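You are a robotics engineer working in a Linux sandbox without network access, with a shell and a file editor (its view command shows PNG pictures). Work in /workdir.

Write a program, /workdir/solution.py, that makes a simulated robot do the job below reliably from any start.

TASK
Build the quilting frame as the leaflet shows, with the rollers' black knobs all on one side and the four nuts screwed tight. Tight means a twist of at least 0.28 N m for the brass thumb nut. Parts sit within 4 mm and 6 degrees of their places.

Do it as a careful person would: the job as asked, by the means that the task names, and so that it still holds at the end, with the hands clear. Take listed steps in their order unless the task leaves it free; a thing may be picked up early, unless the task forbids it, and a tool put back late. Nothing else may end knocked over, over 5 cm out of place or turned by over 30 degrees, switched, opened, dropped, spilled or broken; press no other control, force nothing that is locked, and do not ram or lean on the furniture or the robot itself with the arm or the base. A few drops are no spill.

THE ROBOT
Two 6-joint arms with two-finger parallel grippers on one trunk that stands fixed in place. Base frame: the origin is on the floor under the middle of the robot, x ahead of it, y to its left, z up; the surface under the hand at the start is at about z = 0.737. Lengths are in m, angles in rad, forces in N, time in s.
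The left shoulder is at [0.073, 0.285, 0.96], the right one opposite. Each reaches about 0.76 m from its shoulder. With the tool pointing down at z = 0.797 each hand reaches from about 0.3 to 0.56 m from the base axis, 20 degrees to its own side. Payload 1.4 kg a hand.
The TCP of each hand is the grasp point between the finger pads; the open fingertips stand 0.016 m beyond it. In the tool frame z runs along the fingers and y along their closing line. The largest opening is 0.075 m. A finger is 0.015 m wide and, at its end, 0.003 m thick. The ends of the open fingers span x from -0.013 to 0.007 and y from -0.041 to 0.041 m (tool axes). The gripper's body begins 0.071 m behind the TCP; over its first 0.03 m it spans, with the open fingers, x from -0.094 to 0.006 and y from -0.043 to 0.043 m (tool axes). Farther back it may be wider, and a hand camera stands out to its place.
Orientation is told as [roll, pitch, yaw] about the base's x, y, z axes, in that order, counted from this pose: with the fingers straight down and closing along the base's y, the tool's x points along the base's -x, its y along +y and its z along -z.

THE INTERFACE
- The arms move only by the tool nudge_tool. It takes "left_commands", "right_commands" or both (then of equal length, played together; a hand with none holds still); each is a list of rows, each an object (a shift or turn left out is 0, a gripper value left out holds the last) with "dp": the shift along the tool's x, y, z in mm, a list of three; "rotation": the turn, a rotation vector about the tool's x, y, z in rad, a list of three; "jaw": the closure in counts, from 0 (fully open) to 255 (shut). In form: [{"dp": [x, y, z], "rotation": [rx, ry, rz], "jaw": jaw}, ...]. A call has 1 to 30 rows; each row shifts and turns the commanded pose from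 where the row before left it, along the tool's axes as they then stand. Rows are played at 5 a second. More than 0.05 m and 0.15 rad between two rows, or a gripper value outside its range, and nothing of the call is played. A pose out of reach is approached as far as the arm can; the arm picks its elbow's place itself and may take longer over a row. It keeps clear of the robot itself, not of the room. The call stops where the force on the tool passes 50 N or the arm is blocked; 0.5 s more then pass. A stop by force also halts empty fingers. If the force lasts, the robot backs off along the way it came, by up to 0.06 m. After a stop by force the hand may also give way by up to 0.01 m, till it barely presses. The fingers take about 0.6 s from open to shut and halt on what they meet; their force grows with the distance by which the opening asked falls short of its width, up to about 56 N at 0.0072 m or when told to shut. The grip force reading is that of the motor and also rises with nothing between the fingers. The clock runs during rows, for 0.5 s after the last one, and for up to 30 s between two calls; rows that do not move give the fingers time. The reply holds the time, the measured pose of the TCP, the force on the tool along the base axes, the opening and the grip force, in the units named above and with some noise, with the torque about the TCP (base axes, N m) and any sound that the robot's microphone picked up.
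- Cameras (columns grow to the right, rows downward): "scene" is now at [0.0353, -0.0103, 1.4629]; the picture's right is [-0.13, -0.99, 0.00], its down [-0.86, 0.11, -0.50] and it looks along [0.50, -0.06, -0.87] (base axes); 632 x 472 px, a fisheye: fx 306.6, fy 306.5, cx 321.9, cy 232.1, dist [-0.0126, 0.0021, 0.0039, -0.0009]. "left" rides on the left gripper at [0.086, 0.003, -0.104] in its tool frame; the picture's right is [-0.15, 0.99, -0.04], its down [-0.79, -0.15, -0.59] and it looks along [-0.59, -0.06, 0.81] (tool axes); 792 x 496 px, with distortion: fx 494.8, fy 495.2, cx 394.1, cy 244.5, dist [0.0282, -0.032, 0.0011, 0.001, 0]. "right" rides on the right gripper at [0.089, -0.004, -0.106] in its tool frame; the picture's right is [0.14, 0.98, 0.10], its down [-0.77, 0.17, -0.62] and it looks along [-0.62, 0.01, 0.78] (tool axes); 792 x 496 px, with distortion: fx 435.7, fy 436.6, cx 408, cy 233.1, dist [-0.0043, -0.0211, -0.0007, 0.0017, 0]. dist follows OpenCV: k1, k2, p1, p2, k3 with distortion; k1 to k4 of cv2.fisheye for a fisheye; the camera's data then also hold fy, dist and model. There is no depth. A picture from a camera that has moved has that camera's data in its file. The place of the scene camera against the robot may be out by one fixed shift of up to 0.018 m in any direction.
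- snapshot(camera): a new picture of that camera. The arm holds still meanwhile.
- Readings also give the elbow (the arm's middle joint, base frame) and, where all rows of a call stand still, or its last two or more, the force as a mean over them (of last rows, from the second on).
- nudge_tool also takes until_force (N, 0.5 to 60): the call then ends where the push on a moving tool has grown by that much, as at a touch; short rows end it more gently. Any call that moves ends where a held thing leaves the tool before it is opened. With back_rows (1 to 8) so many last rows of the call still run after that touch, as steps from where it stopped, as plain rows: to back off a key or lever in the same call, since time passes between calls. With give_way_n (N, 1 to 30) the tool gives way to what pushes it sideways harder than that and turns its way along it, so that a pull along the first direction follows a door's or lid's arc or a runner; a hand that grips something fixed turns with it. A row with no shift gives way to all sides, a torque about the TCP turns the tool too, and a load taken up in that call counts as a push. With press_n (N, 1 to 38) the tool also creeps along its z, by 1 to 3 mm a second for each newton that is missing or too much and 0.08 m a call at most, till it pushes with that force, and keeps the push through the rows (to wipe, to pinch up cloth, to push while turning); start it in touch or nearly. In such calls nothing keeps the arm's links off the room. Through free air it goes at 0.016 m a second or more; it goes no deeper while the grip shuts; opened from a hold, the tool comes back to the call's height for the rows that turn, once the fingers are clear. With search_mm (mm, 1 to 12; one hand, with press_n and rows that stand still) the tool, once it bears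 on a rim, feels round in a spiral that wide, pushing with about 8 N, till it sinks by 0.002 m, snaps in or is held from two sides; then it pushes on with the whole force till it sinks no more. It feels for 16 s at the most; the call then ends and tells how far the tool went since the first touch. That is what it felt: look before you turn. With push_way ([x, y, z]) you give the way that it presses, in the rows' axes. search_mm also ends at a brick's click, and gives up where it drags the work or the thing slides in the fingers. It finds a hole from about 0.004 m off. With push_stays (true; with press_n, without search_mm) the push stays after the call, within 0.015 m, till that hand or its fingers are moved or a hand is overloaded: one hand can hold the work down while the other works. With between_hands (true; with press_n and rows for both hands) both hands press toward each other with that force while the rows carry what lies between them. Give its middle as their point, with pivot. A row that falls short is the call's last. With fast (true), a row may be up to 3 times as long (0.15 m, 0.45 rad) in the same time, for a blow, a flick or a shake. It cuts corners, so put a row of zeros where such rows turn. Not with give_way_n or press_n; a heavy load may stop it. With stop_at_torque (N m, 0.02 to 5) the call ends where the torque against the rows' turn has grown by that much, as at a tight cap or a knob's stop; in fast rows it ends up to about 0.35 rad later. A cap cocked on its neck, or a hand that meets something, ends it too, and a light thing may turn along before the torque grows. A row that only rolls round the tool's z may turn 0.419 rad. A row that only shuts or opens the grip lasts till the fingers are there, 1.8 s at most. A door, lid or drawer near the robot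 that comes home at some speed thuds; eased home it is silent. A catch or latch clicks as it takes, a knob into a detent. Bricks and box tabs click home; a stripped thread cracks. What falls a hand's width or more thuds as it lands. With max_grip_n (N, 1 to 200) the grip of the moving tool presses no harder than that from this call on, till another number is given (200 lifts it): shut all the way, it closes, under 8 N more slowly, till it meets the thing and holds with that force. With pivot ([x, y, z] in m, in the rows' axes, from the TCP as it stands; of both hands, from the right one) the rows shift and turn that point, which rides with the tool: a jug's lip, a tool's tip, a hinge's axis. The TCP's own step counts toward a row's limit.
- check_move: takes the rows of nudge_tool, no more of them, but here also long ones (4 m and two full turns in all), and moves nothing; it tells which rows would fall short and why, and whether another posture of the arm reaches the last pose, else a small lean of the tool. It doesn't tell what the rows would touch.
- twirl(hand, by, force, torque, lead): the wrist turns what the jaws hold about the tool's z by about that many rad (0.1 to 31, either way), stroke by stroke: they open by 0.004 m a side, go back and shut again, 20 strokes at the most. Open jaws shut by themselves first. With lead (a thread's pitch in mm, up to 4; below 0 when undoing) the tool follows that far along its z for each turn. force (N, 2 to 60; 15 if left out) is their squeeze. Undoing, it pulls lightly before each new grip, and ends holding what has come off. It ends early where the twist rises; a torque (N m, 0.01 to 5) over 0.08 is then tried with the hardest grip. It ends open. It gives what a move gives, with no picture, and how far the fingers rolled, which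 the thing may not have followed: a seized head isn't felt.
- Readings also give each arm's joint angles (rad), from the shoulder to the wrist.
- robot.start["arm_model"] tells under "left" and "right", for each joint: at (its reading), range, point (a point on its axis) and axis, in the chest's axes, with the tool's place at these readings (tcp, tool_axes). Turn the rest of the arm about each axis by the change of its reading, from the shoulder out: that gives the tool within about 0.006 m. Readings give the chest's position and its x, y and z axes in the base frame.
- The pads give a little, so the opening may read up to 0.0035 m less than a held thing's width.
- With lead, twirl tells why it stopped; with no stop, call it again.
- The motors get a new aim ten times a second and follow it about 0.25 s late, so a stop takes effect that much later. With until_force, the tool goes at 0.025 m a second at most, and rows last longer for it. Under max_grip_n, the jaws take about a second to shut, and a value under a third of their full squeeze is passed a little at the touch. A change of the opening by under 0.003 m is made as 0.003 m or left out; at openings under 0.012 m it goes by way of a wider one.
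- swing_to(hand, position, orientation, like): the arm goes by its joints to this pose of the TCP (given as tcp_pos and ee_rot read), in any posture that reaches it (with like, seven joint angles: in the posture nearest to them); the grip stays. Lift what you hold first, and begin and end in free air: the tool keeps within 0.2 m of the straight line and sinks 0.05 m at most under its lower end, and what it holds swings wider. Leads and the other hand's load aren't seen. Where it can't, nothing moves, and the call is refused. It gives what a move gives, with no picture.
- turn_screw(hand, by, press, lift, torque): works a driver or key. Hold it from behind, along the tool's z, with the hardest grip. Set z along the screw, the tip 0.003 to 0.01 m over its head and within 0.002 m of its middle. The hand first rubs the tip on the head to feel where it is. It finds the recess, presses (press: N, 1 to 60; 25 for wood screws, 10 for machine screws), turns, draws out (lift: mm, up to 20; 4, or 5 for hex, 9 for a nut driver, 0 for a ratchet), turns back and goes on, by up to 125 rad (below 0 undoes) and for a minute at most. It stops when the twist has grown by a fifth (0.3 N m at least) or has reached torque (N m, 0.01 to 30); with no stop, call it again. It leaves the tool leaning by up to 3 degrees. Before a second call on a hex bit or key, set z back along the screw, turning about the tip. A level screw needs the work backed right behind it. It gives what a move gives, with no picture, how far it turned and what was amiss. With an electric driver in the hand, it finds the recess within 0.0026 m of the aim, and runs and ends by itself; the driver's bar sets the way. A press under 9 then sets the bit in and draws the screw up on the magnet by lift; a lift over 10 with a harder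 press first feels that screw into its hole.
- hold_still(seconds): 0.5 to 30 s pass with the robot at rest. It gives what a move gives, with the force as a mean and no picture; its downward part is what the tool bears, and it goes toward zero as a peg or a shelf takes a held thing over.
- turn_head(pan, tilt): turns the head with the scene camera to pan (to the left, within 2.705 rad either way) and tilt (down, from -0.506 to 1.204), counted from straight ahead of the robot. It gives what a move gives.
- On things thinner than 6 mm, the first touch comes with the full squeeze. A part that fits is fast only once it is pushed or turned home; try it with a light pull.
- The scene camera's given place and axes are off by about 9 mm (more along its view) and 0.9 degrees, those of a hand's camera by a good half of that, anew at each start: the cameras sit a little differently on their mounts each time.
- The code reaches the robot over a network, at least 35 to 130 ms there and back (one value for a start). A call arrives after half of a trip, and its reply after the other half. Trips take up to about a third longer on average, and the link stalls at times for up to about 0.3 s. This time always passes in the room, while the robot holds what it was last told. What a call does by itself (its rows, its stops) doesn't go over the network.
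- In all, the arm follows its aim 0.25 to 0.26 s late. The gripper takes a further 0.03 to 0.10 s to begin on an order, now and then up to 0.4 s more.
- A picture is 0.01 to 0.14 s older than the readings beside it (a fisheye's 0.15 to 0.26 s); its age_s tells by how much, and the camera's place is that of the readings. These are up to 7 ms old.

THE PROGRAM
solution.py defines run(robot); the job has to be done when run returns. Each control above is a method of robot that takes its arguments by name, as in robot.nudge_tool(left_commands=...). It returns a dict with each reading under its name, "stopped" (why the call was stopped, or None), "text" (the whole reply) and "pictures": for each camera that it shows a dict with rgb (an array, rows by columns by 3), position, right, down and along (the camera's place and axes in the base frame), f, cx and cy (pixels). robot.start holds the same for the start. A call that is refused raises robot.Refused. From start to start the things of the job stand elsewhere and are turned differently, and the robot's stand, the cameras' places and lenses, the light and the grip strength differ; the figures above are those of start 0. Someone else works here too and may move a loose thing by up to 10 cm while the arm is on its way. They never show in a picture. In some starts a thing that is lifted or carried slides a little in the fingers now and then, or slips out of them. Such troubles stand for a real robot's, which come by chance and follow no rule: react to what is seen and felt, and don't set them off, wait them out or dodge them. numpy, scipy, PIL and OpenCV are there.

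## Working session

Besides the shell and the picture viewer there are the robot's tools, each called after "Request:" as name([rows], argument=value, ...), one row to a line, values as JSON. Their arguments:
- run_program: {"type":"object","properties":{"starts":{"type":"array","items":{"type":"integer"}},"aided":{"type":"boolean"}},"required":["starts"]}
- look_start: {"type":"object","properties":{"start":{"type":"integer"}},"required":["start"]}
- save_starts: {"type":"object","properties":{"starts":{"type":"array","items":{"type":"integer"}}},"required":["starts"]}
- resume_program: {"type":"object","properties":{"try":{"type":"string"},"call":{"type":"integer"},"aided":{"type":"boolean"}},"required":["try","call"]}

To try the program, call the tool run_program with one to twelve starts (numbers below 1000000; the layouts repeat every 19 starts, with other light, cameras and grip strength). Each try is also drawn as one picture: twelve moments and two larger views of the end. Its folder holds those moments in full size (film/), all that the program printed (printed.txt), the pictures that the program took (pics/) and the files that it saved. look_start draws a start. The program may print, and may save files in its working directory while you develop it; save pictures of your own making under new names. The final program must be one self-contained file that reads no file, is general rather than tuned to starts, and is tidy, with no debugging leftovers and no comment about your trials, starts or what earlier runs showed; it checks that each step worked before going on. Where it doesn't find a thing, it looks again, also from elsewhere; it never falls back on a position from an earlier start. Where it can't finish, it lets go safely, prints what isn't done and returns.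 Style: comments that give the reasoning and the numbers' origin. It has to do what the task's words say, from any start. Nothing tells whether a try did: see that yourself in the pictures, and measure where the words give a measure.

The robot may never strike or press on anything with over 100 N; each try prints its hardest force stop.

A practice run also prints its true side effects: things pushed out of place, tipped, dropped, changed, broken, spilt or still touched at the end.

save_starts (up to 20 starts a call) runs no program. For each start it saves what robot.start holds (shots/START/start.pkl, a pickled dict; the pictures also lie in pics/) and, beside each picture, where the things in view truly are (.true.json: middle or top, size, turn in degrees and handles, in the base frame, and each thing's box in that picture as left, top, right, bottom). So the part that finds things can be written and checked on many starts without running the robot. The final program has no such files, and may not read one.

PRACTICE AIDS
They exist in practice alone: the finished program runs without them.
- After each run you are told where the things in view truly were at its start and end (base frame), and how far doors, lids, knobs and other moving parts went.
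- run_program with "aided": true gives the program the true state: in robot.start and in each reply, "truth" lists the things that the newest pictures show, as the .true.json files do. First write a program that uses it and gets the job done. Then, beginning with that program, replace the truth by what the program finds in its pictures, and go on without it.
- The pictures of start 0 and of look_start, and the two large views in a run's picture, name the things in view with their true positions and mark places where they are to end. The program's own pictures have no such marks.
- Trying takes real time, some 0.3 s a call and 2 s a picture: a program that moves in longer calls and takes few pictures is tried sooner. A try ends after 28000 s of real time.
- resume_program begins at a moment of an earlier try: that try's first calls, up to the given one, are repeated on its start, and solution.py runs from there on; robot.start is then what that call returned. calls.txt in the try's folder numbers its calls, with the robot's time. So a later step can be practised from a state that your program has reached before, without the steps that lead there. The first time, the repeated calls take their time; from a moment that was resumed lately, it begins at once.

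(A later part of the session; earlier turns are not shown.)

Request:
resume_program(try="016_start3", call=674, aided=true)

```text
start 3: the program ran to its end; ended at 1429 s after 72 calls; force stops 0; side effects: the hand isn't clear of frame nut1; picture: runs/020_start3/film.png
truly, at the start (base frame, m): frame leg middle [0.354, -0.316, 0.827], turned 87.0 degrees; frame leg middle [0.421, -0.319, 0.827], turned 87.0 degrees; frame leg middle [0.488, -0.322, 0.827], turned 87.0 degrees; frame leg middle [0.555, -0.325, 0.827], turned -91.0 degrees; notched rail middle [0.489, 0.268, 0.77], turned 178.0 degrees; notched rail middle [0.476, -0.129, 0.77], turned -6.0 degrees; quilt roller middle [0.489, 0.436, 0.776], turned -3.0 degrees; quilt roller middle [0.487, 0.379, 0.776], turned -3.0 degrees; quilt roller middle [0.484, 0.321, 0.776], turned -3.0 degrees; keeper bar middle [0.412, -0.18, 0.765], turned 170.0 degrees; keeper bar middle [0.408, -0.247, 0.765], turned -167.0 degrees; brass thumb nut middle [0.366, 0.174, 0.765], turned -20.0 degrees; brass thumb nut middle [0.339, 0.086, 0.765], turned -105.0 degrees; brass thumb nut middle [0.334, 0.03, 0.765], turned 4.0 degrees; brass thumb nut middle [0.349, -0.056, 0.765], turned -39.0 degrees; project board middle [0.472, 0.057, 0.765], turned -93.0 degrees
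truly, at the end (base frame, m): frame leg middle [0.584, 0.179, 0.827], turned 176.0 degrees; frame leg middle [0.44, 0.186, 0.827], turned -93.0 degrees; frame leg middle [0.428, -0.067, 0.827], turned -3.0 degrees; notched rail middle [0.512, 0.182, 0.856], turned 177.0 degrees; notched rail middle [0.499, -0.071, 0.856], turned -2.0 degrees; quilt roller middle [0.465, 0.054, 0.861], turned -93.0 degrees; quilt roller middle [0.506, 0.051, 0.861], turned -93.0 degrees; quilt roller middle [0.546, 0.05, 0.861], turned -93.0 degrees; keeper bar middle [0.511, 0.182, 0.874], turned 177.0 degrees; keeper bar middle [0.5, -0.071, 0.874], turned 177.0 degrees; brass thumb nut middle [0.584, 0.178, 0.886], turned -96.0 degrees; brass thumb nut middle [0.34, 0.086, 0.765], turned -105.0 degrees; brass thumb nut middle [0.334, 0.03, 0.765], turned 4.0 degrees; brass thumb nut middle [0.349, -0.056, 0.765], turned -39.0 degrees; frame base middle [0.506, 0.056, 0.768], turned -93.0 degrees; project board middle [0.472, 0.057, 0.765], turned -93.0 degrees
 1 leg -93.0 kp 175.0 M [0.02, -0.14, 0.71] [-7.4 -0.3 -3.3] g 31 op 24.8 yaw -15.9 miss [ 1.2  1.4 -0.6] lagT 0.94
    turn [0.584, 0.179, 0.886] -94.0 1 leg -93.0 kp 175.0 M [-0.08, -0.14, 0.47] [-11.2   1.5   0.2] g 30 op 24.8 yaw -22.0 miss [ 1.1  1.3 -0.1] lagT 0.66
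    turn [0.584, 0.179, 0.886] -94.0 0 leg -93.0 kp 175.0 M [-0.02, -0.13, 0.41] [-13.6   0.6   0.5] g 30 op 24.8 yaw -27.9 miss [ 0.5  1.3 -0.2] lagT 0.40
    open [0.584, 0.178, 0.886] -93.0 0 leg -93.0 kp 177.0 M [0.01, 0.04, 0.01] [ 1.9 -0.2  0.8] g 0 op 41.8 yaw -27.8 miss [0.8 1.8 0.2] lagT -0.40
  look #734 left cam 1.4mm 0.24deg s=0.9589 f=0.85 (0.3s) 
    back [0.584, 0.178, 0.886] -93.0 0 leg -93.0 kp 177.0 M [-0.04, -0.1, -0.16] [-12.1   6.5  -2.3] g 0 op 41.8 yaw 10.4 miss [0.1 1.3 0.6] lagT -0.92
    set [0.584, 0.178, 0.886] -93.0 0 leg -93.0 kp 177.0 M [-0.04, -0.1, -0.16] [-12.1   6.5  -2.3] g 0 op 41.8 yaw 10.4 miss [0.1 1.3 0.6] lagT -0.92
    shut 200 [0.584, 0.18, 0.886] -92.0 1 leg -93.0 kp 177.0 M [-0.06, -0.1, -0.1] [-9.5  4.6 -0.1] g 52 op 24.5 yaw 10.8 miss [0.1 1.8 0.9] lagT -0.79
    turn [0.584, 0.179, 0.886] -94.0 1 leg -93.0 kp 175.0 M [0.12, 0.16, 0.61] [11.9 -6.4  0.1] g 52 op 24.5 yaw 7.3 miss [0.7 0.5 0.5] lagT 0.66
    turn [0.584, 0.179, 0.886] -95.0 1 leg -93.0 kp 175.0 M [0.1, 0.22, 0.8] [11.9 -6.8  0.8] g 52 op 24.5 yaw 3.9 miss [1.7 1.2 0.5] lagT 0.91
    turn [0.584, 0.18, 0.886] -96.0 1 leg -93.0 kp 175.0 M [0.05, 0.17, 0.72] [12.3 -6.3  0.7] g 52 op 24.8 yaw -1.2 miss [2.6 1.6 0.7] lagT 0.77
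    turn [0.584, 0.179, 0.886] -96.0 1 leg -93.0 kp 175.0 M [0.03, 0.16, 0.61] [10.6 -5.4  0.1] g 52 op 24.8 yaw -6.8 miss [2.5 0.9 0.4] lagT 0.66
    turn [0.584, 0.179, 0.886] -96.0 1 leg -93.0 kp 175.0 M [-0.09, -0.16, 0.46] [-6.9 -0.4 -4.6] g 52 op 24.8 yaw -12.3 miss [2.4 0.5 0.3] lagT 0.51
    turn [0.584, 0.179, 0.886] -96.0 0 leg -93.0 kp 175.0 M [-0.09, -0.17, 0.55] [-12.9   0.2  -0.4] g 53 op 24.5 yaw -17.3 miss [1.3 0.2 0.4] lagT 0.62
    turn [0.584, 0.179, 0.886] -97.0 1 leg -93.0 kp 175.0 M [-0.02, -0.13, 0.76] [-10.6  -0.3  -0.8] g 52 op 24.5 yaw -21.2 miss [1.2 0.3 0.4] lagT 0.88
    turn [0.584, 0.179, 0.886] -97.0 1 leg -93.0 kp 175.0 M [-0.03, -0.1, 0.7] [-13.1   0.3  -0.1] g 52 op 24.5 yaw -26.2 miss [1.  0.8 0.5] lagT 0.79
    open [0.584, 0.178, 0.886] -96.0 0 leg -93.0 kp 177.0 M [-0.03, 0.06, 0.02] [ 4.6 -1.7 -0.3] g 0 op 42.5 yaw -26.1 miss [1.3 1.1 1.2] lagT -0.41
  look #746 left cam 0.6mm 0.58deg s=0.9589 f=0.80 (0.4s)  leg2:0.49/9
```

```bash
cd /workdir && cut -c1-200 $(ls -d runs/* | tail -1)/printed.txt | head -48
```

```text
  look #674 left cam 0.6mm 0.19deg s=0.9589 f=0.87 (0.4s)  rai7:0.47/20 rol8:0.11/14
  look #676 left cam 1.1mm 0.12deg s=0.9589 f=0.86 (0.3s) 
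    back [0.584, 0.178, 0.886] -74.0 0 leg 175.0 kp 177.0 M [0.05, 0.13, 0.14] [12.8 -5.3  0.8] g 0 op 42.1 yaw 10.6 miss [ 0.6 -2.9 -5.3] lagT 0.03
    set [0.584, 0.178, 0.886] -74.0 0 leg 175.0 kp 177.0 M [0.01, -0.01, 0.11] [-0.3 -1.4 -0.3] g 0 op 42.1 yaw 10.2 miss [-0.2 -0.1 -0.2] lagT -0.06
    turn [0.584, 0.178, 0.886] -74.0 0 leg 175.0 kp 177.0 M [0.05, 0.14, 0.15] [11.2 -5.   0. ] g 0 op 42.1 yaw 5.1 miss [ 0.1  0.7 -1.5] lagT -0.06
    turn [0.584, 0.178, 0.886] -74.0 0 leg 175.0 kp 177.0 M [0.08, 0.12, 0.17] [ 8.8 -4.5 -0.8] g 0 op 42.1 yaw 0.2 miss [ 0.1  0.6 -1.4] lagT -0.05
    turn [0.584, 0.178, 0.886] -74.0 0 leg 175.0 kp 177.0 M [0.0, 0.14, 0.18] [ 9.5 -4.4 -0.1] g 0 op 42.1 yaw -5.0 miss [ 0.5 -0.6 -1.4] lagT 0.07
    turn [0.584, 0.178, 0.886] -74.0 0 leg 175.0 kp 177.0 M [0.02, 0.16, 0.15] [12.8 -4.3  0.5] g 0 op 42.1 yaw -9.8 miss [ 1.2  0.2 -0.7] lagT -0.01
    turn [0.584, 0.178, 0.886] -74.0 0 leg 175.0 kp 177.0 M [0.05, 0.02, 0.17] [11.2 -4.3 -1.3] g 0 op 42.1 yaw -14.6 miss [ 1.  -0.2 -0.8] lagT 0.07
    turn [0.584, 0.178, 0.886] -74.0 0 leg 175.0 kp 177.0 M [-0.01, -0.15, 0.17] [-0.8 -1.3 -6.4] g 0 op 42.1 yaw -20.1 miss [ 0.7  0.4 -0.4] lagT -0.05
    turn [0.584, 0.178, 0.886] -74.0 0 leg 175.0 kp 177.0 M [-0.01, -0.13, 0.15] [-10.8   1.4  -2.1] g 0 op 42.1 yaw -25.1 miss [2.6 0.6 2.9] lagT -0.09
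    turn [0.584, 0.178, 0.886] -74.0 0 leg 175.0 kp 177.0 M [-0.01, -0.13, 0.15] [-12.3   1.3  -1.4] g 0 op 42.1 yaw -29.8 miss [1.7 0.5 0.1] lagT 0.01
    open [0.584, 0.178, 0.886] -74.0 0 leg 175.0 kp 177.0 M [0.0, 0.01, -0.03] [-3.8  0.6 -0.6] g 0 op 42.1 yaw -30.0 miss [1.6 0.2 0.6] lagT -0.52
  look #690 left cam 0.9mm 0.07deg s=0.9589 f=0.83 (0.1s) 
    back [0.584, 0.178, 0.886] -74.0 0 leg 175.0 kp 177.0 M [-0.07, -0.09, -0.18] [-11.6   5.2  -1.7] g 0 op 42.1 yaw 10.3 miss [2.9 2.3 1.6] lagT -0.99
    set [0.584, 0.178, 0.886] -74.0 0 leg 175.0 kp 177.0 M [-0.01, 0.14, 0.07] [ 3.8 -1.5  2. ] g 0 op 42.1 yaw 9.0 miss [-1.8  0.  -0.2] lagT -0.26
    shut 12 [0.584, 0.179, 0.886] -74.0 0 leg 175.0 kp 177.0 M [-0.03, 0.06, 0.07] [ 3.3 -1.9  1.3] g 14 op 25.2 yaw 9.0 miss [-0.8  0.1 -2. ] lagT -0.27
    turn [0.584, 0.178, 0.886] -75.0 0 leg 175.0 kp 177.0 M [0.02, 0.12, 0.29] [10.3 -6.2  0.8] g 14 op 25.2 yaw 5.6 miss [-0.4  0.1 -3.1] lagT 0.25
    turn [0.584, 0.178, 0.886] -75.0 0 leg 175.0 kp 177.0 M [0.04, 0.15, 0.38] [12.1 -5.8  0.2] g 13 op 25.2 yaw 1.4 miss [ 0.3  0.3 -3.2] lagT 0.34
    turn [0.584, 0.178, 0.886] -75.0 0 leg 175.0 kp 177.0 M [0.05, 0.21, 0.42] [12.9 -5.6 -0.6] g 13 op 25.2 yaw -3.7 miss [ 1.4  0.3 -3. ] lagT 0.19
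    turn [0.584, 0.178, 0.886] -75.0 0 leg 175.0 kp 177.0 M [-0.07, -0.13, 0.35] [ 8.1 -3.7 -3. ] g 13 op 25.2 yaw -8.7 miss [ 1.1  0.3 -3.1] lagT 0.24
    turn [0.584, 0.178, 0.886] -75.0 0 leg 175.0 kp 177.0 M [-0.05, 0.02, 0.31] [ 6.  -2.6 -3.6] g 12 op 24.8 yaw -13.6 miss [ 0.9  0.2 -3. ] lagT 0.34
    turn [0.584, 0.179, 0.886] -76.0 0 leg 175.0 kp 177.0 M [-0.02, -0.15, 0.38] [ 3.7 -1.7 -5. ] g 14 op 25.2 yaw -18.5 miss [ 1.7  0.3 -2.2] lagT 0.36
    turn [0.583, 0.179, 0.886] -76.0 0 leg 175.0 kp 177.0 M [-0.01, -0.08, 0.4] [-10.7   1.   -0.1] g 13 op 25.2 yaw -23.0 miss [ 0.5  0.6 -2.6] lagT 0.36
    turn [0.583, 0.179, 0.886] -76.0 0 leg 175.0 kp 177.0 M [-0.01, -0.1, 0.33] [-12.5   0.3   0.1] g 14 op 25.2 yaw -28.4 miss [ 1.1  0.1 -2.5] lagT 0.32
    open [0.584, 0.179, 0.886] -76.0 0 leg 175.0 kp 177.0 M [0.08, 0.1, 0.01] [ 3.7 -1.2  1.1] g 0 op 42.5 yaw -28.3 miss [ 1.3  0.3 -2.3] lagT -0.42
  look #706 left cam 0.2mm 0.05deg s=0.9589 f=0.82 (0.3s) 
    back [0.584, 0.179, 0.886] -76.0 0 leg 175.0 kp 177.0 M [-0.05, -0.12, -0.14] [-10.9   5.4  -2.6] g 0 op 42.5 yaw 10.2 miss [-0.4  2.2 -1.3] lagT -0.95
    set [0.584, 0.179, 0.886] -76.0 0 leg 175.0 kp 177.0 M [0.04, 0.08, -0.16] [3.  0.8 0.1] g 0 op 42.5 yaw 10.9 miss [0.1 1.3 0.7] lagT -0.90
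    shut 20 [0.584, 0.179, 0.886] -75.0 0 leg 175.0 kp 177.0 M [-0.04, -0.08, -0.12] [1.1 0.5 0.2] g 20 op 25.2 yaw 11.1 miss [-0.   0.6  0.7] lagT -0.76
    turn [0.584, 0.178, 0.886] -76.0 0 leg 174.0 kp 176.0 M [0.03, 0.12, 0.38] [10.7 -5.2  0.8] g 19 op 24.8 yaw 5.8 miss [ 0.8 -0.5 -0.4] lagT 0.27
    turn [0.584, 0.178, 0.886] -76.0 0 leg 174.0 kp 176.0 M [0.06, 0.13, 0.45] [ 8.7 -4.8  0.4] g 18 op 24.8 yaw 1.7 miss [ 1.3  0.1 -0.3] lagT 0.44
    turn [0.584, 0.178, 0.886] -78.0 0 leg 174.0 kp 176.0 M [0.05, 0.26, 0.5] [12.1 -5.4  0.4] g 19 op 24.8 yaw -2.7 miss [ 2.2  0.3 -0.6] lagT 0.49
    turn [0.584, 0.179, 0.886] -80.0 0 leg 174.0 kp 176.0 M [0.02, 0.11, 0.44] [13.7 -5.7 -0.6] g 19 op 24.8 yaw -8.2 miss [ 1.1  0.4 -0.7] lagT 0.42
    turn [0.584, 0.178, 0.886] -81.0 0 leg 174.0 kp 176.0 M [-0.09, -0.17, 0.37] [ 3.9 -2.7 -3.1] g 19 op 24.8 yaw -13.8 miss [ 1.1  0.2 -0.6] lagT 0.34
    turn [0.584, 0.179, 0.886] -81.0 0 leg 175.0 kp 176.0 M [0.0, -0.04, 0.45] [-8.1  0.3 -4.4] g 19 op 24.8 yaw -18.5 miss [ 0.6  0.4 -0.6] lagT 0.41
    turn [0.584, 0.179, 0.886] -81.0 0 leg 174.0 kp 176.0 M [-0.03, -0.16, 0.41] [-12.9   0.5   0.3] g 18 op 24.8 yaw -22.9 miss [ 0.1  0.7 -0.2] lagT 0.47
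    turn [0.584, 0.179, 0.886] -82.0 0 leg 174.0 kp 176.0 M [-0.01, -0.12, 0.52] [-13.3   0.6   0.2] g 19 op 24.8 yaw -27.8 miss [ 0.9  0.3 -0.6] lagT 0.50
    open [0.584, 0.178, 0.886] -81.0 0 leg 175.0 kp 177.0 M [0.02, 0.04, -0.03] [-0.3  0.4 -0.1] g 0 op 41.8 yaw -27.8 miss [ 1.2  0.7 -0.3] lagT -0.45
  look #720 left cam 0.5mm 0.10deg s=0.9589 f=0.83 (0.3s) 
    back [0.584, 0.178, 0.886] -81.0 0 leg -93.0 kp 177.0 M [-0.09, -0.09, -0.15] [-11.2   6.   -0.9] g 0 op 41.8 yaw 10.4 miss [0.4 1.7 0.1] lagT -0.92
    set [0.584, 0.178, 0.886] -81.0 0 leg -93.0 kp 177.0 M [0.04, 0.02, 0.17] [0.5 0.2 0.2] g 0 op 41.8 yaw 9.4 miss [-0.5  0.2  0.2] lagT -0.20
    shut 30 [0.583, 0.178, 0.886] -81.0 0 leg -93.0 kp 177.0 M [0.03, 0.06, 0.11] [-2.9  2.5 -0.5] g 25 op 24.8 yaw 9.3 miss [-0.6 -0.1  0.2] lagT -0.23
    turn [0.584, 0.178, 0.886] -82.0 0 leg -93.0 kp 176.0 M [0.04, 0.19, 0.36] [10.6 -5.7  1.8] g 31 op 24.8 yaw 5.9 miss [-0.3 -0.7 -0.2] lagT 0.34
    turn [0.584, 0.179, 0.886] -82.0 0 leg -93.0 kp 176.0 M [0.09, 0.26, 0.51] [11.7 -5.5  1. ] g 31 op 24.8 yaw 2.2 miss [ 0.9  0.8 -0.3] lagT 0.52
    turn [0.584, 0.179, 0.886] -82.0 0 leg -93.0 kp 176.0 M [0.06, 0.16, 0.5] [11.8 -4.8  0. ] g 30 op 24.5 yaw -2.7 miss [ 1.9  0.8 -0.3] lagT 0.45
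    turn [0.584, 0.179, 0.886] -84.0 0 leg -93.0 kp 175.0 M [0.03, 0.0, 0.6] [11.5 -5.6 -0.2] g 30 op 24.8 yaw -7.0 miss [ 1.4  0.8 -0.4] lagT 0.64
    turn [0.584, 0.179, 0.886] -88.0 1 leg -93.0 kp 175.0 M [0.07, 0.32, 0.67] [13.5 -4.6  0.3] g 30 op 24.8 yaw -11.4 miss [ 1.6  1.1 -0.4] lagT 0.79
```

```bash
cd /workdir; wc -l src/* dev/*.py; cat src/a_geom.py src/b_pic.py
```

```text
   293 src/a_geom.py
   163 src/b_pic.py
   313 src/c_arm.py
   315 src/d_world.py
   200 src/e_find.py
   344 src/f_plan.py
   357 src/g_job.py
    30 dev/ba.py
    30 dev/bandfit.py
    22 dev/cal1.py
    24 dev/cal2.py
    29 dev/cal3.py
    21 dev/colour.py
   103 dev/dbg.py
    66 dev/dims.py
    10 dev/ed.py
    14 dev/findtest.py
   135 dev/fit0.py
    13 dev/grip.py
     8 dev/grip2.py
    49 dev/grip3.py
    16 dev/handview.py
    21 dev/jlog.py
    13 dev/jlog2.py
   111 dev/kin.py
    15 dev/mont.py
    31 dev/plantest.py
    25 dev/quant.py
  1985 dev/sol.py
    15 dev/stats.py
     6 dev/t1.py
    23 dev/tone.py
     9 dev/truthlog.py
    29 dev/vis0.py
  4838 total
"""Builds the table frame for mini quilts: legs, rails, rollers, keeper bars, thumb nuts.

The arms' readings are centimetres and degrees off, while the parts fit with about a millimetre
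of play.  So every picture is matched against a model of the kit, and one Kalman filter keeps
the parts' poses together with the errors of the arms and cameras.  The last millimetre of each
fit is found by touch, and each step is checked in a picture before the next begins.
"""
import itertools

import cv2
import numpy as np
from scipy.ndimage import gaussian_filter1d
from scipy.spatial import ConvexHull
from scipy.spatial.transform import Rotation

# ------------------------------------------------------------------------------------------
# Poses
# ------------------------------------------------------------------------------------------
MM = 0.001
DEG = np.pi / 180
EX, EY, EZ = np.eye(3)
DOWN = np.diag([-1.0, 1.0, -1.0])  # the tool's axes at roll = pitch = yaw = 0
norm = np.linalg.norm


def unit(v):
    return np.asarray(v, float) / (norm(v) + 1e-12)


def turn(vector):
    """Rotation matrix of a rotation vector."""
    return cv2.Rodrigues(np.array(vector, float))[0]


def turn_of(R):
    """Rotation vector of a rotation matrix."""
    return Rotation.from_matrix(R[:3, :3]).as_rotvec()


def pose(R=None, p=None):
    M = np.eye(4)
    if R is not None:
        M[:3, :3] = R
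    if p is not None:
        M[:3, 3] = p
    return M


def inverse(M):
    return pose(M[:3, :3].T, -M[:3, :3].T @ M[:3, 3])


def apply(M, points):
    return np.asarray(points) @ M[:3, :3].T + M[:3, 3]


def shifted(M, d):
    return pose(M[:3, :3], M[:3, 3] + d)


def turned(M, vector, about):
    """M turned about a point, both given in M's parent frame."""
    R = turn(vector)
    return pose(R, about - R @ about) @ M


def nudged(M, twist):
    """M shifted by twist[:3] and turned by twist[3:] about its own origin."""
    return pose(turn(twist[3:]) @ M[:3, :3], M[:3, 3] + twist[:3])


def difference(A, B):
    """The twist that nudges B into A."""
    return np.r_[A[:3, 3] - B[:3, 3], turn_of(A[:3, :3] @ B[:3, :3].T)]


def flat(p, yaw=0.0):
    return pose(turn(EZ * yaw), p)


def yaw_of(M):
    return np.arctan2(M[1, 0], M[0, 0])


def tool_pose(p, yaw=0.0, tilt=0.0, lean=0.0):
    """Tool pose: tilt swings the fingers away from the camera's side, lean along the jaws."""
    return pose(turn(EZ * yaw) @ turn(-EY * tilt) @ turn(EX * lean) @ DOWN, p)


def lever(r, R=np.eye(3)):
    """6 x 6 map from a twist in the axes R to the twist of a point r away, in base axes."""
    M = np.zeros((6, 6))
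    M[:3, :3] = M[3:, 3:] = R
    M[:3, 3:] = np.array([[0, r[2], -r[1]], [-r[2], 0, r[0]], [r[1], -r[0], 0]]) @ R
    return M


# ------------------------------------------------------------------------------------------
# Shapes
# ------------------------------------------------------------------------------------------
MAT, TABLE, DARK, LIGHT, BRASS, STEEL, CLOTH, BLACK, HOLE, FINGER, UNKNOWN = range(11)
# Warmth log(R/B) and lightness log(G) of each material's upper face, counted from the blue
# mat.  Only their steps across an edge are used, which colour cast and exposure don't change.
TONES = np.array([[0, 0], [.55, .8], [.6, .1], [.67, .65], [1.15, .55], [.22, .8], [.34, .65],
                  [.27, -.35], [.72, -1.0], [.28, -.45], [0, 0]])
SIDE_SHADE = 0.6  # how much lower the lightness of an upright face is
# log(R/G), log(G/B) and log(G), again counted from the mat: medians over many pictures.
COLOURS = {MAT: (0, 0, 0), DARK: (.38, .35, 0), LIGHT: (.31, .47, .5), BRASS: (.33, .8, .2),
           CLOTH: (.14, .23, .75), FINGER: (.15, .2, -.5)}

# The kit in mm, measured from pictures, at its largest size; the filter finds each kit's scale.
BASE_SIZE, BASE_X = (200, 316, 20), 35
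SOCKET_X, SOCKET_Y, SOCKET = 75, 132, 16.5
LEG_SIDE, LEG_BODY, TENON, STUD = 23.7, 70, 16, 47.5
BAR_LENGTH, BAR_WIDTH, RAIL_HEIGHT, KEEPER_HEIGHT = 184, 20, 24, 12
NOTCH_PITCH, NOTCH_WIDTH, NOTCH_DEPTH = 42, 13.3, 12.4
ROLLER_BODY, ROLLER_DIAMETER, AXLE, KNOB = 242, 24.1, 11.8, 28
NUT_DIAMETER, NUT_HEIGHT, NUT_HEAD = 27, 14, 9.5
BOARD_SIZE = (320, 860, 10)
RACK_Y, RACK_PITCH, RACK_HEIGHT = -395.5, 70, 20
CRADLE_X, CRADLE_Y, CRADLE_PITCH, CRADLE_AXIS = -4.7, 335.5, 60, 18


class Solid:
    """A convex piece of a body, with sample points along its edges."""

    def __init__(self, corners, material, points, tangents, axis=None):
        planes = ConvexHull(corners).equations
        self.planes = planes[np.unique(planes.round(6), axis=0, return_index=True)[1]]
        self.corners, self.material = corners, material
        self.points, self.tangents = points, tangents
        self.axis = axis  # of a cylinder
        self.middle = (corners.max(0) + corners.min(0)) / 2
        self.half = (corners.max(0) - corners.min(0)) / 2


def fractions(length):
    """Where to sample an edge; short edges get denser samples, as they fix a part lengthwise."""
    n = int(np.clip(1.6 * np.sqrt(length / MM), 2, 40))
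    return np.arange(1, n + 1)[:, None] / (n + 1)


def block(corners, material):
    """A solid with a box's eight corners (mm), listed like binary numbers."""
    corners = np.array(corners, float) * MM
    points, tangents = [], []
    for i, bit in itertools.product(range(8), (1, 2, 4)):
        if not i & bit:
            along = corners[i + bit] - corners[i]
            points.append(corners[i] + fractions(norm(along)) * along)
            tangents.append(np.tile(unit(along), (len(points[-1]), 1)))
    return Solid(corners, material, np.vstack(points), np.vstack(tangents))


def box(middle, size, material):
    signs = np.array(list(itertools.product((-.5, .5), repeat=3)))
    return block(np.add(middle, signs * size), material)


def rod(middle, axis, length, diameter, material):
    E, angles = np.eye(3), np.arange(20) * np.pi / 10
    radial = np.outer(np.cos(angles), E[axis - 2]) + np.outer(np.sin(angles), E[axis - 1])
    rims = np.vstack([middle + radial * diameter / 2 + E[axis] * length * k for k in (-.5, .5)])
    tangents = np.tile(np.cross(E[axis], radial), (2, 1))
    return Solid(rims * MM, material, rims * MM, tangents, axis)


def teeth(length, pitch, gap):
    """Middle and length of the four teeth that three notches leave of a bar."""
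    ends = [-length / 2, *(k * pitch + s * gap for k in (-1, 0, 1) for s in (-.5, .5)), length / 2]
    return [((a + b) / 2, b - a) for a, b in zip(ends[::2], ends[1::2])]


def bores(height):
    """Holes are drawn as dark plugs that stand a hair proud."""
    return [rod([x, 0, 0], 2, height + .02, 9, HOLE) for x in (-SOCKET_X, SOCKET_X)]


def kit_shapes():
    """Origins: board and base on their top, a leg at its shoulder, the others in the middle."""
    length, width, thick = BOARD_SIZE
    board = [box([0, 0, -thick / 2 - .1], [length, width, thick - .2], UNKNOWN),
             box([0, 0, -.5], [length - 6, width - 6, 1], MAT),
             box([0, 0, -.6], [length, width, 1], TABLE),
             box([0, RACK_Y, RACK_HEIGHT / 2], [260, 36, RACK_HEIGHT], LIGHT)]
    for x in (CRADLE_X - SOCKET_Y, CRADLE_X + SOCKET_Y):
        board.append(box([x, CRADLE_Y, 6], [12, 164, 12], LIGHT))
        board += [box([x, CRADLE_Y + y, 18], [12, size, 12], LIGHT)
                  for y, size in teeth(164, CRADLE_PITCH, 13)]
    base = [box([0, 0, -BASE_SIZE[2] / 2], BASE_SIZE, DARK)]
    base += [box([i * SOCKET_X, j * SOCKET_Y, -1], [SOCKET, SOCKET, 2.02], HOLE)
             for i in (-1, 1) for j in (-1, 1)]
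    leg = [box([0, 0, LEG_BODY / 2], [LEG_SIDE, LEG_SIDE, LEG_BODY], LIGHT),
           box([0, 0, -TENON / 2], [15.5, 15.5, TENON], LIGHT),
           rod([0, 0, LEG_BODY + STUD / 2], 2, STUD, 7.5, STEEL)]
    rail = [box([0, 0, -NOTCH_DEPTH / 2], [BAR_LENGTH, BAR_WIDTH, RAIL_HEIGHT - NOTCH_DEPTH], LIGHT)]
    rail += [box([x, 0, (RAIL_HEIGHT - NOTCH_DEPTH) / 2], [size, BAR_WIDTH, NOTCH_DEPTH], LIGHT)
             for x, size in teeth(BAR_LENGTH, NOTCH_PITCH, NOTCH_WIDTH)]
    keeper = [box([0, 0, 0], [BAR_LENGTH, BAR_WIDTH, KEEPER_HEIGHT], DARK)]
    roller = [rod([0, 0, 0], 0, 220, ROLLER_DIAMETER, CLOTH), rod([0, 0, 0], 0, ROLLER_BODY, 22.5, LIGHT),
              rod([-1, 0, 0], 0, 290, AXLE, LIGHT), rod([149.5, 0, 0], 0, 12, KNOB, BLACK)]
    nut = [rod([0, 0, (NUT_HEIGHT - NUT_HEAD) / 2], 2, NUT_HEAD, NUT_DIAMETER, BRASS),
           rod([0, 0, -NUT_HEAD / 2], 2, NUT_HEIGHT - NUT_HEAD, 16, BRASS),
           rod([0, 0, 0], 2, NUT_HEIGHT + .02, 8.4, HOLE)]
    return dict(board=board, base=base, leg=leg, rail=rail + bores(RAIL_HEIGHT),
                keeper=keeper + bores(KEEPER_HEIGHT), roller=roller, nut=nut)


SHAPES = kit_shapes()

# A finger's sections in the tool frame (mm), measured from its outline in the hand pictures:
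# z, the heel's x, how far the heel lies behind the pad's plane, and the thickness.  The edge
# toward the camera is straight, at FINGER_FRONT.
FINGER_SECTIONS = [(16, -3, 0, 2.6), (-10.6, -28.8, .7, 7.4), (-45, -61, 3, 22.5), (-54, -94, 3, 24.5)]
FINGER_FRONT, FINGER_TIP = 7, 16


def finger_shapes(opening):
    solids, half = [], opening / MM / 2
    for side in (-1, 1):
        for i, pair in enumerate(zip(FINGER_SECTIONS, FINGER_SECTIONS[1:])):
            corners = [[x, side * (half + y), z] for z, heel, recess, thick in pair
                       for x, inner in ((heel, recess), (FINGER_FRONT, 0)) for y in (inner, thick)]
            solids.append(block(corners, FINGER if i < 2 else UNKNOWN))
    return solids + [box([-43, 0, -88], [102, 2 * half + 56, 50], UNKNOWN)]


class Body:
    """A rigid thing.  Its pose is kept relative to what carries it: board, base or hand."""

    def __init__(self, kind, slot=None, solids=None):
        self.kind, self.slot = kind, slot
        self.solids = SHAPES[kind] if solids is None else solids
        corners = np.vstack([s.corners for s in self.solids])
        self.bounds = (corners.max(0) + corners.min(0)) / 2, np.ptp(corners, axis=0) / 2
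        self.parent, self.relative = None, None  # None while its place is unknown
        self.pose, self.scale = np.eye(4), 1.0   # in the base frame; kept by World.refresh
        self.match, self.seen = 0.0, 0.0         # edges found in the last picture: share, number
        self.rough = False                       # found by the head camera alone

    def samples(self, eye, finest):
        """Edge points, their tangents and their solids' numbers, with cylinders' outlines.
        Holes that span less than the angle finest are left out."""
        eye = apply(inverse(self.pose), eye) / self.scale
        points, tangents, owner = [], [], []
        for i, solid in enumerate(self.solids):
            if solid.material == HOLE and 2 * solid.half[0] < finest * norm(eye - solid.middle):
                continue
            points.append(solid.points)
            tangents.append(solid.tangents)
            count = len(solid.points)
            if solid.axis is not None:
                axis, radius = np.eye(3)[solid.axis], solid.half[solid.axis - 1]
                length = 2 * solid.half[solid.axis]
                toward = (eye - solid.middle) * (1 - axis)
                sine = min(radius / (norm(toward) + 1e-9), .99)
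                across = np.cross(axis, unit(toward)) * np.sqrt(1 - sine ** 2)
                line = solid.middle + (fractions(length) - .5) * length * axis
                for side in (-1, 1):
                    points.append(line + radius * (unit(toward) * sine + side * across))
                    tangents.append(np.tile(axis, (len(line), 1)))
                    count += len(line)
            owner.append(np.full(count, i))
        return (apply(self.pose, np.vstack(points) * self.scale),
                np.vstack(tangents) @ self.pose[:3, :3].T, np.concatenate(owner))


DECK = Body('robot', solids=[box([0, 0, 822], [330, 880, 56], UNKNOWN)])  # the plate under the arms


def cast(bodies, eye, rays):
    """First hit of each ray: depth, owner (100 * body + solid), material and normal."""
    n, rays = len(rays), np.asarray(rays)
    depth, owner = np.full(n, 9.0), np.full(n, -1)
    material, normal = np.full(n, TABLE), np.tile(EZ, (n, 1))
    for b, body in enumerate(bodies):
        start = apply(inverse(body.pose), eye) / body.scale
        ways = rays @ body.pose[:3, :3] / body.scale + 1e-12
        corners = np.vstack([s.corners for s in body.solids])
        t0, t1 = (corners.min(0) - start) / ways, (corners.max(0) - start) / ways
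        near = np.flatnonzero(np.minimum(t0, t1).max(1) <= np.maximum(t0, t1).min(1))
        for i, solid in enumerate(body.solids if len(near) else ()):
            slope = ways[near] @ solid.planes[:, :3].T + 1e-15
            t = -(solid.planes[:, :3] @ start + solid.planes[:, 3]) / slope
            entries = np.where(slope < 0, t, -9)
            entry = entries.max(1)
            hit = (entry <= np.where(slope > 0, t, 9).min(1)) & (entry > 0) & (entry < depth[near])
            k = near[hit]
            depth[k], owner[k], material[k] = entry[hit], 100 * b + i, solid.material
            normal[k] = solid.planes[entries[hit].argmax(1), :3] @ body.pose[:3, :3].T
    return depth, owner, material, normal


# ------------------------------------------------------------------------------------------
# Pictures
# ------------------------------------------------------------------------------------------
TONE_WEIGHT = np.array([1.0, 0.3])  # lightness counts less than warmth, as shadows change it


def tones_of(rgb):
    logs = np.log(rgb + 8)
    return np.stack([logs[..., 0] - logs[..., 2], logs[..., 1]], -1)


def lookup(image, pixels):
    return cv2.remap(image, pixels.astype(np.float32), None, cv2.INTER_LINEAR,
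                     borderMode=cv2.BORDER_REPLICATE)


class Picture:
    def __init__(self, data, arm=None):
        axes = np.array([data['right'], data['down'], data['along']]).T
        self.read = pose(Rotation.from_matrix(axes).as_matrix(), data['position'])
        self.pose, self.arm = self.read, arm
        self.focal = np.array([data['f'], data.get('fy', data['f'])])
        self.centre = np.array([data['cx'], data['cy']])
        self.fisheye = data.get('model') == 'fisheye'
        self.dist = np.array(data.get('dist', np.zeros(5)), float)
        self.rgb = np.asarray(data['rgb'], np.float32)
        self.tones = tones_of(self.rgb)
        self.size = np.array(self.rgb.shape[1::-1])
        self.blurs = {}

    def blurred(self, sigma):
        if sigma not in self.blurs:
            self.blurs[sigma] = cv2.GaussianBlur(self.tones, (0, 0), sigma)
        return self.blurs[sigma]

    def project(self, points):
        P = (np.asarray(points) - self.pose[:3, 3]) @ self.pose[:3, :3]
        z, k = np.maximum(P[..., 2], 1e-3), self.dist
        x, y = P[..., 0] / z, P[..., 1] / z
        if self.fisheye:
            r = np.hypot(x, y) + 1e-9
            t = np.arctan(r) ** 2
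            gain = np.sqrt(t) * (1 + t * (k[0] + t * (k[1] + t * (k[2] + t * k[3])))) / r
            u, v = x * gain, y * gain
        else:
            t = np.minimum(x * x + y * y, 1.6)  # the polynomial folds back outside the picture
            gain = 1 + t * (k[0] + t * (k[1] + t * k[4]))
            u = x * gain + 2 * k[2] * x * y + k[3] * (t + 2 * x * x)
            v = y * gain + 2 * k[3] * x * y + k[2] * (t + 2 * y * y)
        return np.stack([u, v], -1) * self.focal + self.centre

    def rays(self, pixels):
        """Directions through pixels, scaled to a depth of 1."""
        K = np.array([[self.focal[0], 0, self.centre[0]], [0, self.focal[1], self.centre[1]], EZ])
        undistort = cv2.fisheye.undistortPoints if self.fisheye else cv2.undistortPoints
        xy = undistort(np.array(pixels, float).reshape(-1, 1, 2), K, self.dist).reshape(-1, 2)
        return np.c_[xy, np.ones(len(xy))] @ self.pose[:3, :3].T

    def colour(self, points):
        """Median colour at some points, in the terms of COLOURS."""
        r, g, b = np.log(lookup(self.rgb, self.project(points)[None])[0] + 4).T
        return np.median([r - g, g - b, g], 1)

    def inside(self, pixels, margin=5):
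        return ((pixels > margin) & (pixels < self.size - 1 - margin)).all(-1)


class Edges:
    """The edge points of some bodies that a picture should show, and the tone step at each."""

    def __init__(self, picture, bodies, wanted):
        eye = picture.pose[:3, 3]
        parts = [(i, *b.samples(eye, 5 / picture.focal[0])) for i, b in enumerate(bodies) if b in wanted]
        points = np.vstack([p[1] for p in parts])
        owner = np.concatenate([100 * p[0] + p[3] for p in parts])
        pixels = picture.project(points)
        along = picture.project(points + 1e-4 * np.vstack([p[2] for p in parts])) - pixels
        depth = (points - eye) @ picture.pose[:3, 2]
        length = norm(along, axis=1) + 1e-12
        normals = np.c_[-along[:, 1], along[:, 0]] / length[:, None]
        k = np.flatnonzero((depth > .03) & picture.inside(pixels)
                           & (length * depth / picture.focal[0] > .25e-4))
        self.step, self.unlike = np.zeros((0, 2)), np.zeros(0, bool)
        if len(k):
            # Two rays on each side tell what meets there, and that no second edge is so near
            # that the two would blur into one.
            near, far = (.6, 1.8) if picture.fisheye else (1, 3.2)
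            probes = np.vstack([pixels[k] + d * normals[k] for d in (-far, -near, near, far)])
            hit, who, material, normal = (a.reshape(4, len(k), *a.shape[1:])
                                          for a in cast(bodies, eye, picture.rays(probes)))
            alike = (material[:3] == material[1:]) & (
                ((normal[:3] * normal[1:]).sum(2) > .6) | (material[:3] == FINGER))
            good = (((who[1:3] == owner[k]) & (abs(hit[1:3] - depth[k]) < .008)).any(0)
                    & (hit[1:3] > depth[k] - .008).all(0) & (material != UNKNOWN).all(0)
                    & alike[0] & ~alike[1] & alike[2])
            tone = TONES[material]
            tone[..., 1] += SIDE_SHADE * (normal[..., 2].clip(0) - 1) * (material < HOLE)
            self.step, self.unlike = (tone[3] - tone[0])[good], (material[0] != material[3])[good]
            k = k[good]
        self.points, self.pixels, self.normals = points[k], pixels[k], normals[k]
        self.body = owner[k] // 100
        self.strength = np.clip((self.step ** 2) @ TONE_WEIGHT / .15, .15, 1)
        self.slope = np.stack([(picture.project(self.points + 1e-5 * e) - self.pixels) / 1e-5
                               for e in np.eye(3)], -1)  # pixels per metre

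    def candidates(self, picture, reach):
        """The four likeliest picture edges along each normal: offsets (px) and weights."""
        s = np.arange(-reach - 3, reach + 3.01, .5)
        along = np.c_[self.normals[:, 1], -self.normals[:, 0]][:, None]
        line = self.pixels[:, None] + s[:, None] * self.normals[:, None]
        profile = sum(lookup(picture.rgb, line + d * along) for d in (-1.5, -.5, .5, 1.5)) / 4
        slope = 2 * norm(gaussian_filter1d(profile, 1.8, axis=1, order=1), axis=2)
        smooth = gaussian_filter1d(profile, 1.5, axis=1)
        before, here, after = slope[:, 4:-6], slope[:, 5:-5], slope[:, 6:-4]
        peak = (here > before) & (here >= after)
        offset = s[5:-5] + peak * .25 * (before - after) / np.minimum(before - 2 * here + after, -1e-6)
        contrast = np.clip((here / (smooth[:, 5:-5].mean(2) + 30) - .025) / .1, 0, 1)
        # Where two clearly different materials meet, the step must also go the right way.
        tones = tones_of(smooth)
        size = (self.step ** 2) @ TONE_WEIGHT
        agree = ((tones[:, 10:] - tones[:, :-10]) * (self.step * TONE_WEIGHT)[:, None]).sum(2)
        agree = np.clip(1.8 * agree / np.maximum(size, 1e-3)[:, None], 0, 1)
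        trust = (np.clip(size / .25, 0, 1) * self.unlike)[:, None]
        weight = peak * contrast * (1 - trust + trust * agree)
        best = np.argsort(-weight, axis=1)[:, :4]
        return np.take_along_axis(offset, best, 1), np.take_along_axis(weight, best, 1)

    def search(self, picture, motion, rng, signed, tries=500):
        """Cross-entropy search for the unit-normal state change that fits best, from coarse
        to fine; motion gives each point's pixel shift for each state.  Unless signed, any step
        counts, as the hand's shadow can turn the expected one round."""
        k = rng.permutation(len(motion))[:260]
        pixels, normals, step = self.pixels[k], self.normals[k], self.step[k]
        U, S, V = np.linalg.svd(motion[k].reshape(2 * len(k), -1), full_matrices=False)
        n = int(np.clip((S / np.sqrt(len(k)) > .5).sum(), 2, 8))
        shifts = (U[:, :n] * S[:n]).T
        want = step * TONE_WEIGHT / np.maximum((step ** 2) @ TONE_WEIGHT, .15)[:, None]
        mean, spread = np.zeros(n), 1.5 * np.eye(n)
        widest = min(S[0] / np.sqrt(len(k)), 4 if picture.fisheye else 10 if signed else 5)
        sizes = [s for s in (10, 7, 5, 3.5, 2.5, 1.8, 1.3) if s <= max(widest, 2.5)]
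        for size in sizes[:1] + sizes:
            trial = rng.multivariate_normal(mean, spread, tries)
            trial[0] = mean
            at = pixels + (trial @ shifts).reshape(tries, -1, 2)
            image = picture.blurred(.6 * size)
            found = lookup(image, at + size * normals) - lookup(image, at - size * normals)
            if signed:
                score = np.clip((found * want).sum(2), -.3, .8)
            else:
                score = np.minimum(abs(found) @ np.float32([3, 2]), .8)
            score = score.mean(1) - .002 * (trial ** 2).sum(1)
            best = trial[np.argsort(-score)[:24]]
            mean, spread = best.mean(0), .75 * np.cov(best.T) + .25 * spread
        return mean @ V[:n]


def nearest_edges(offsets, weights, expected, sigma):
    """Soft choice among candidates: the offset, and the belief that it is the edge at all."""
    p = weights * np.exp(-.5 * ((offsets - expected[:, None]) / np.reshape(sigma, (-1, 1))) ** 2)
    total = p.sum(1)
    return (p * offsets).sum(1) / (total + 1e-12), total / (total + .12)
```

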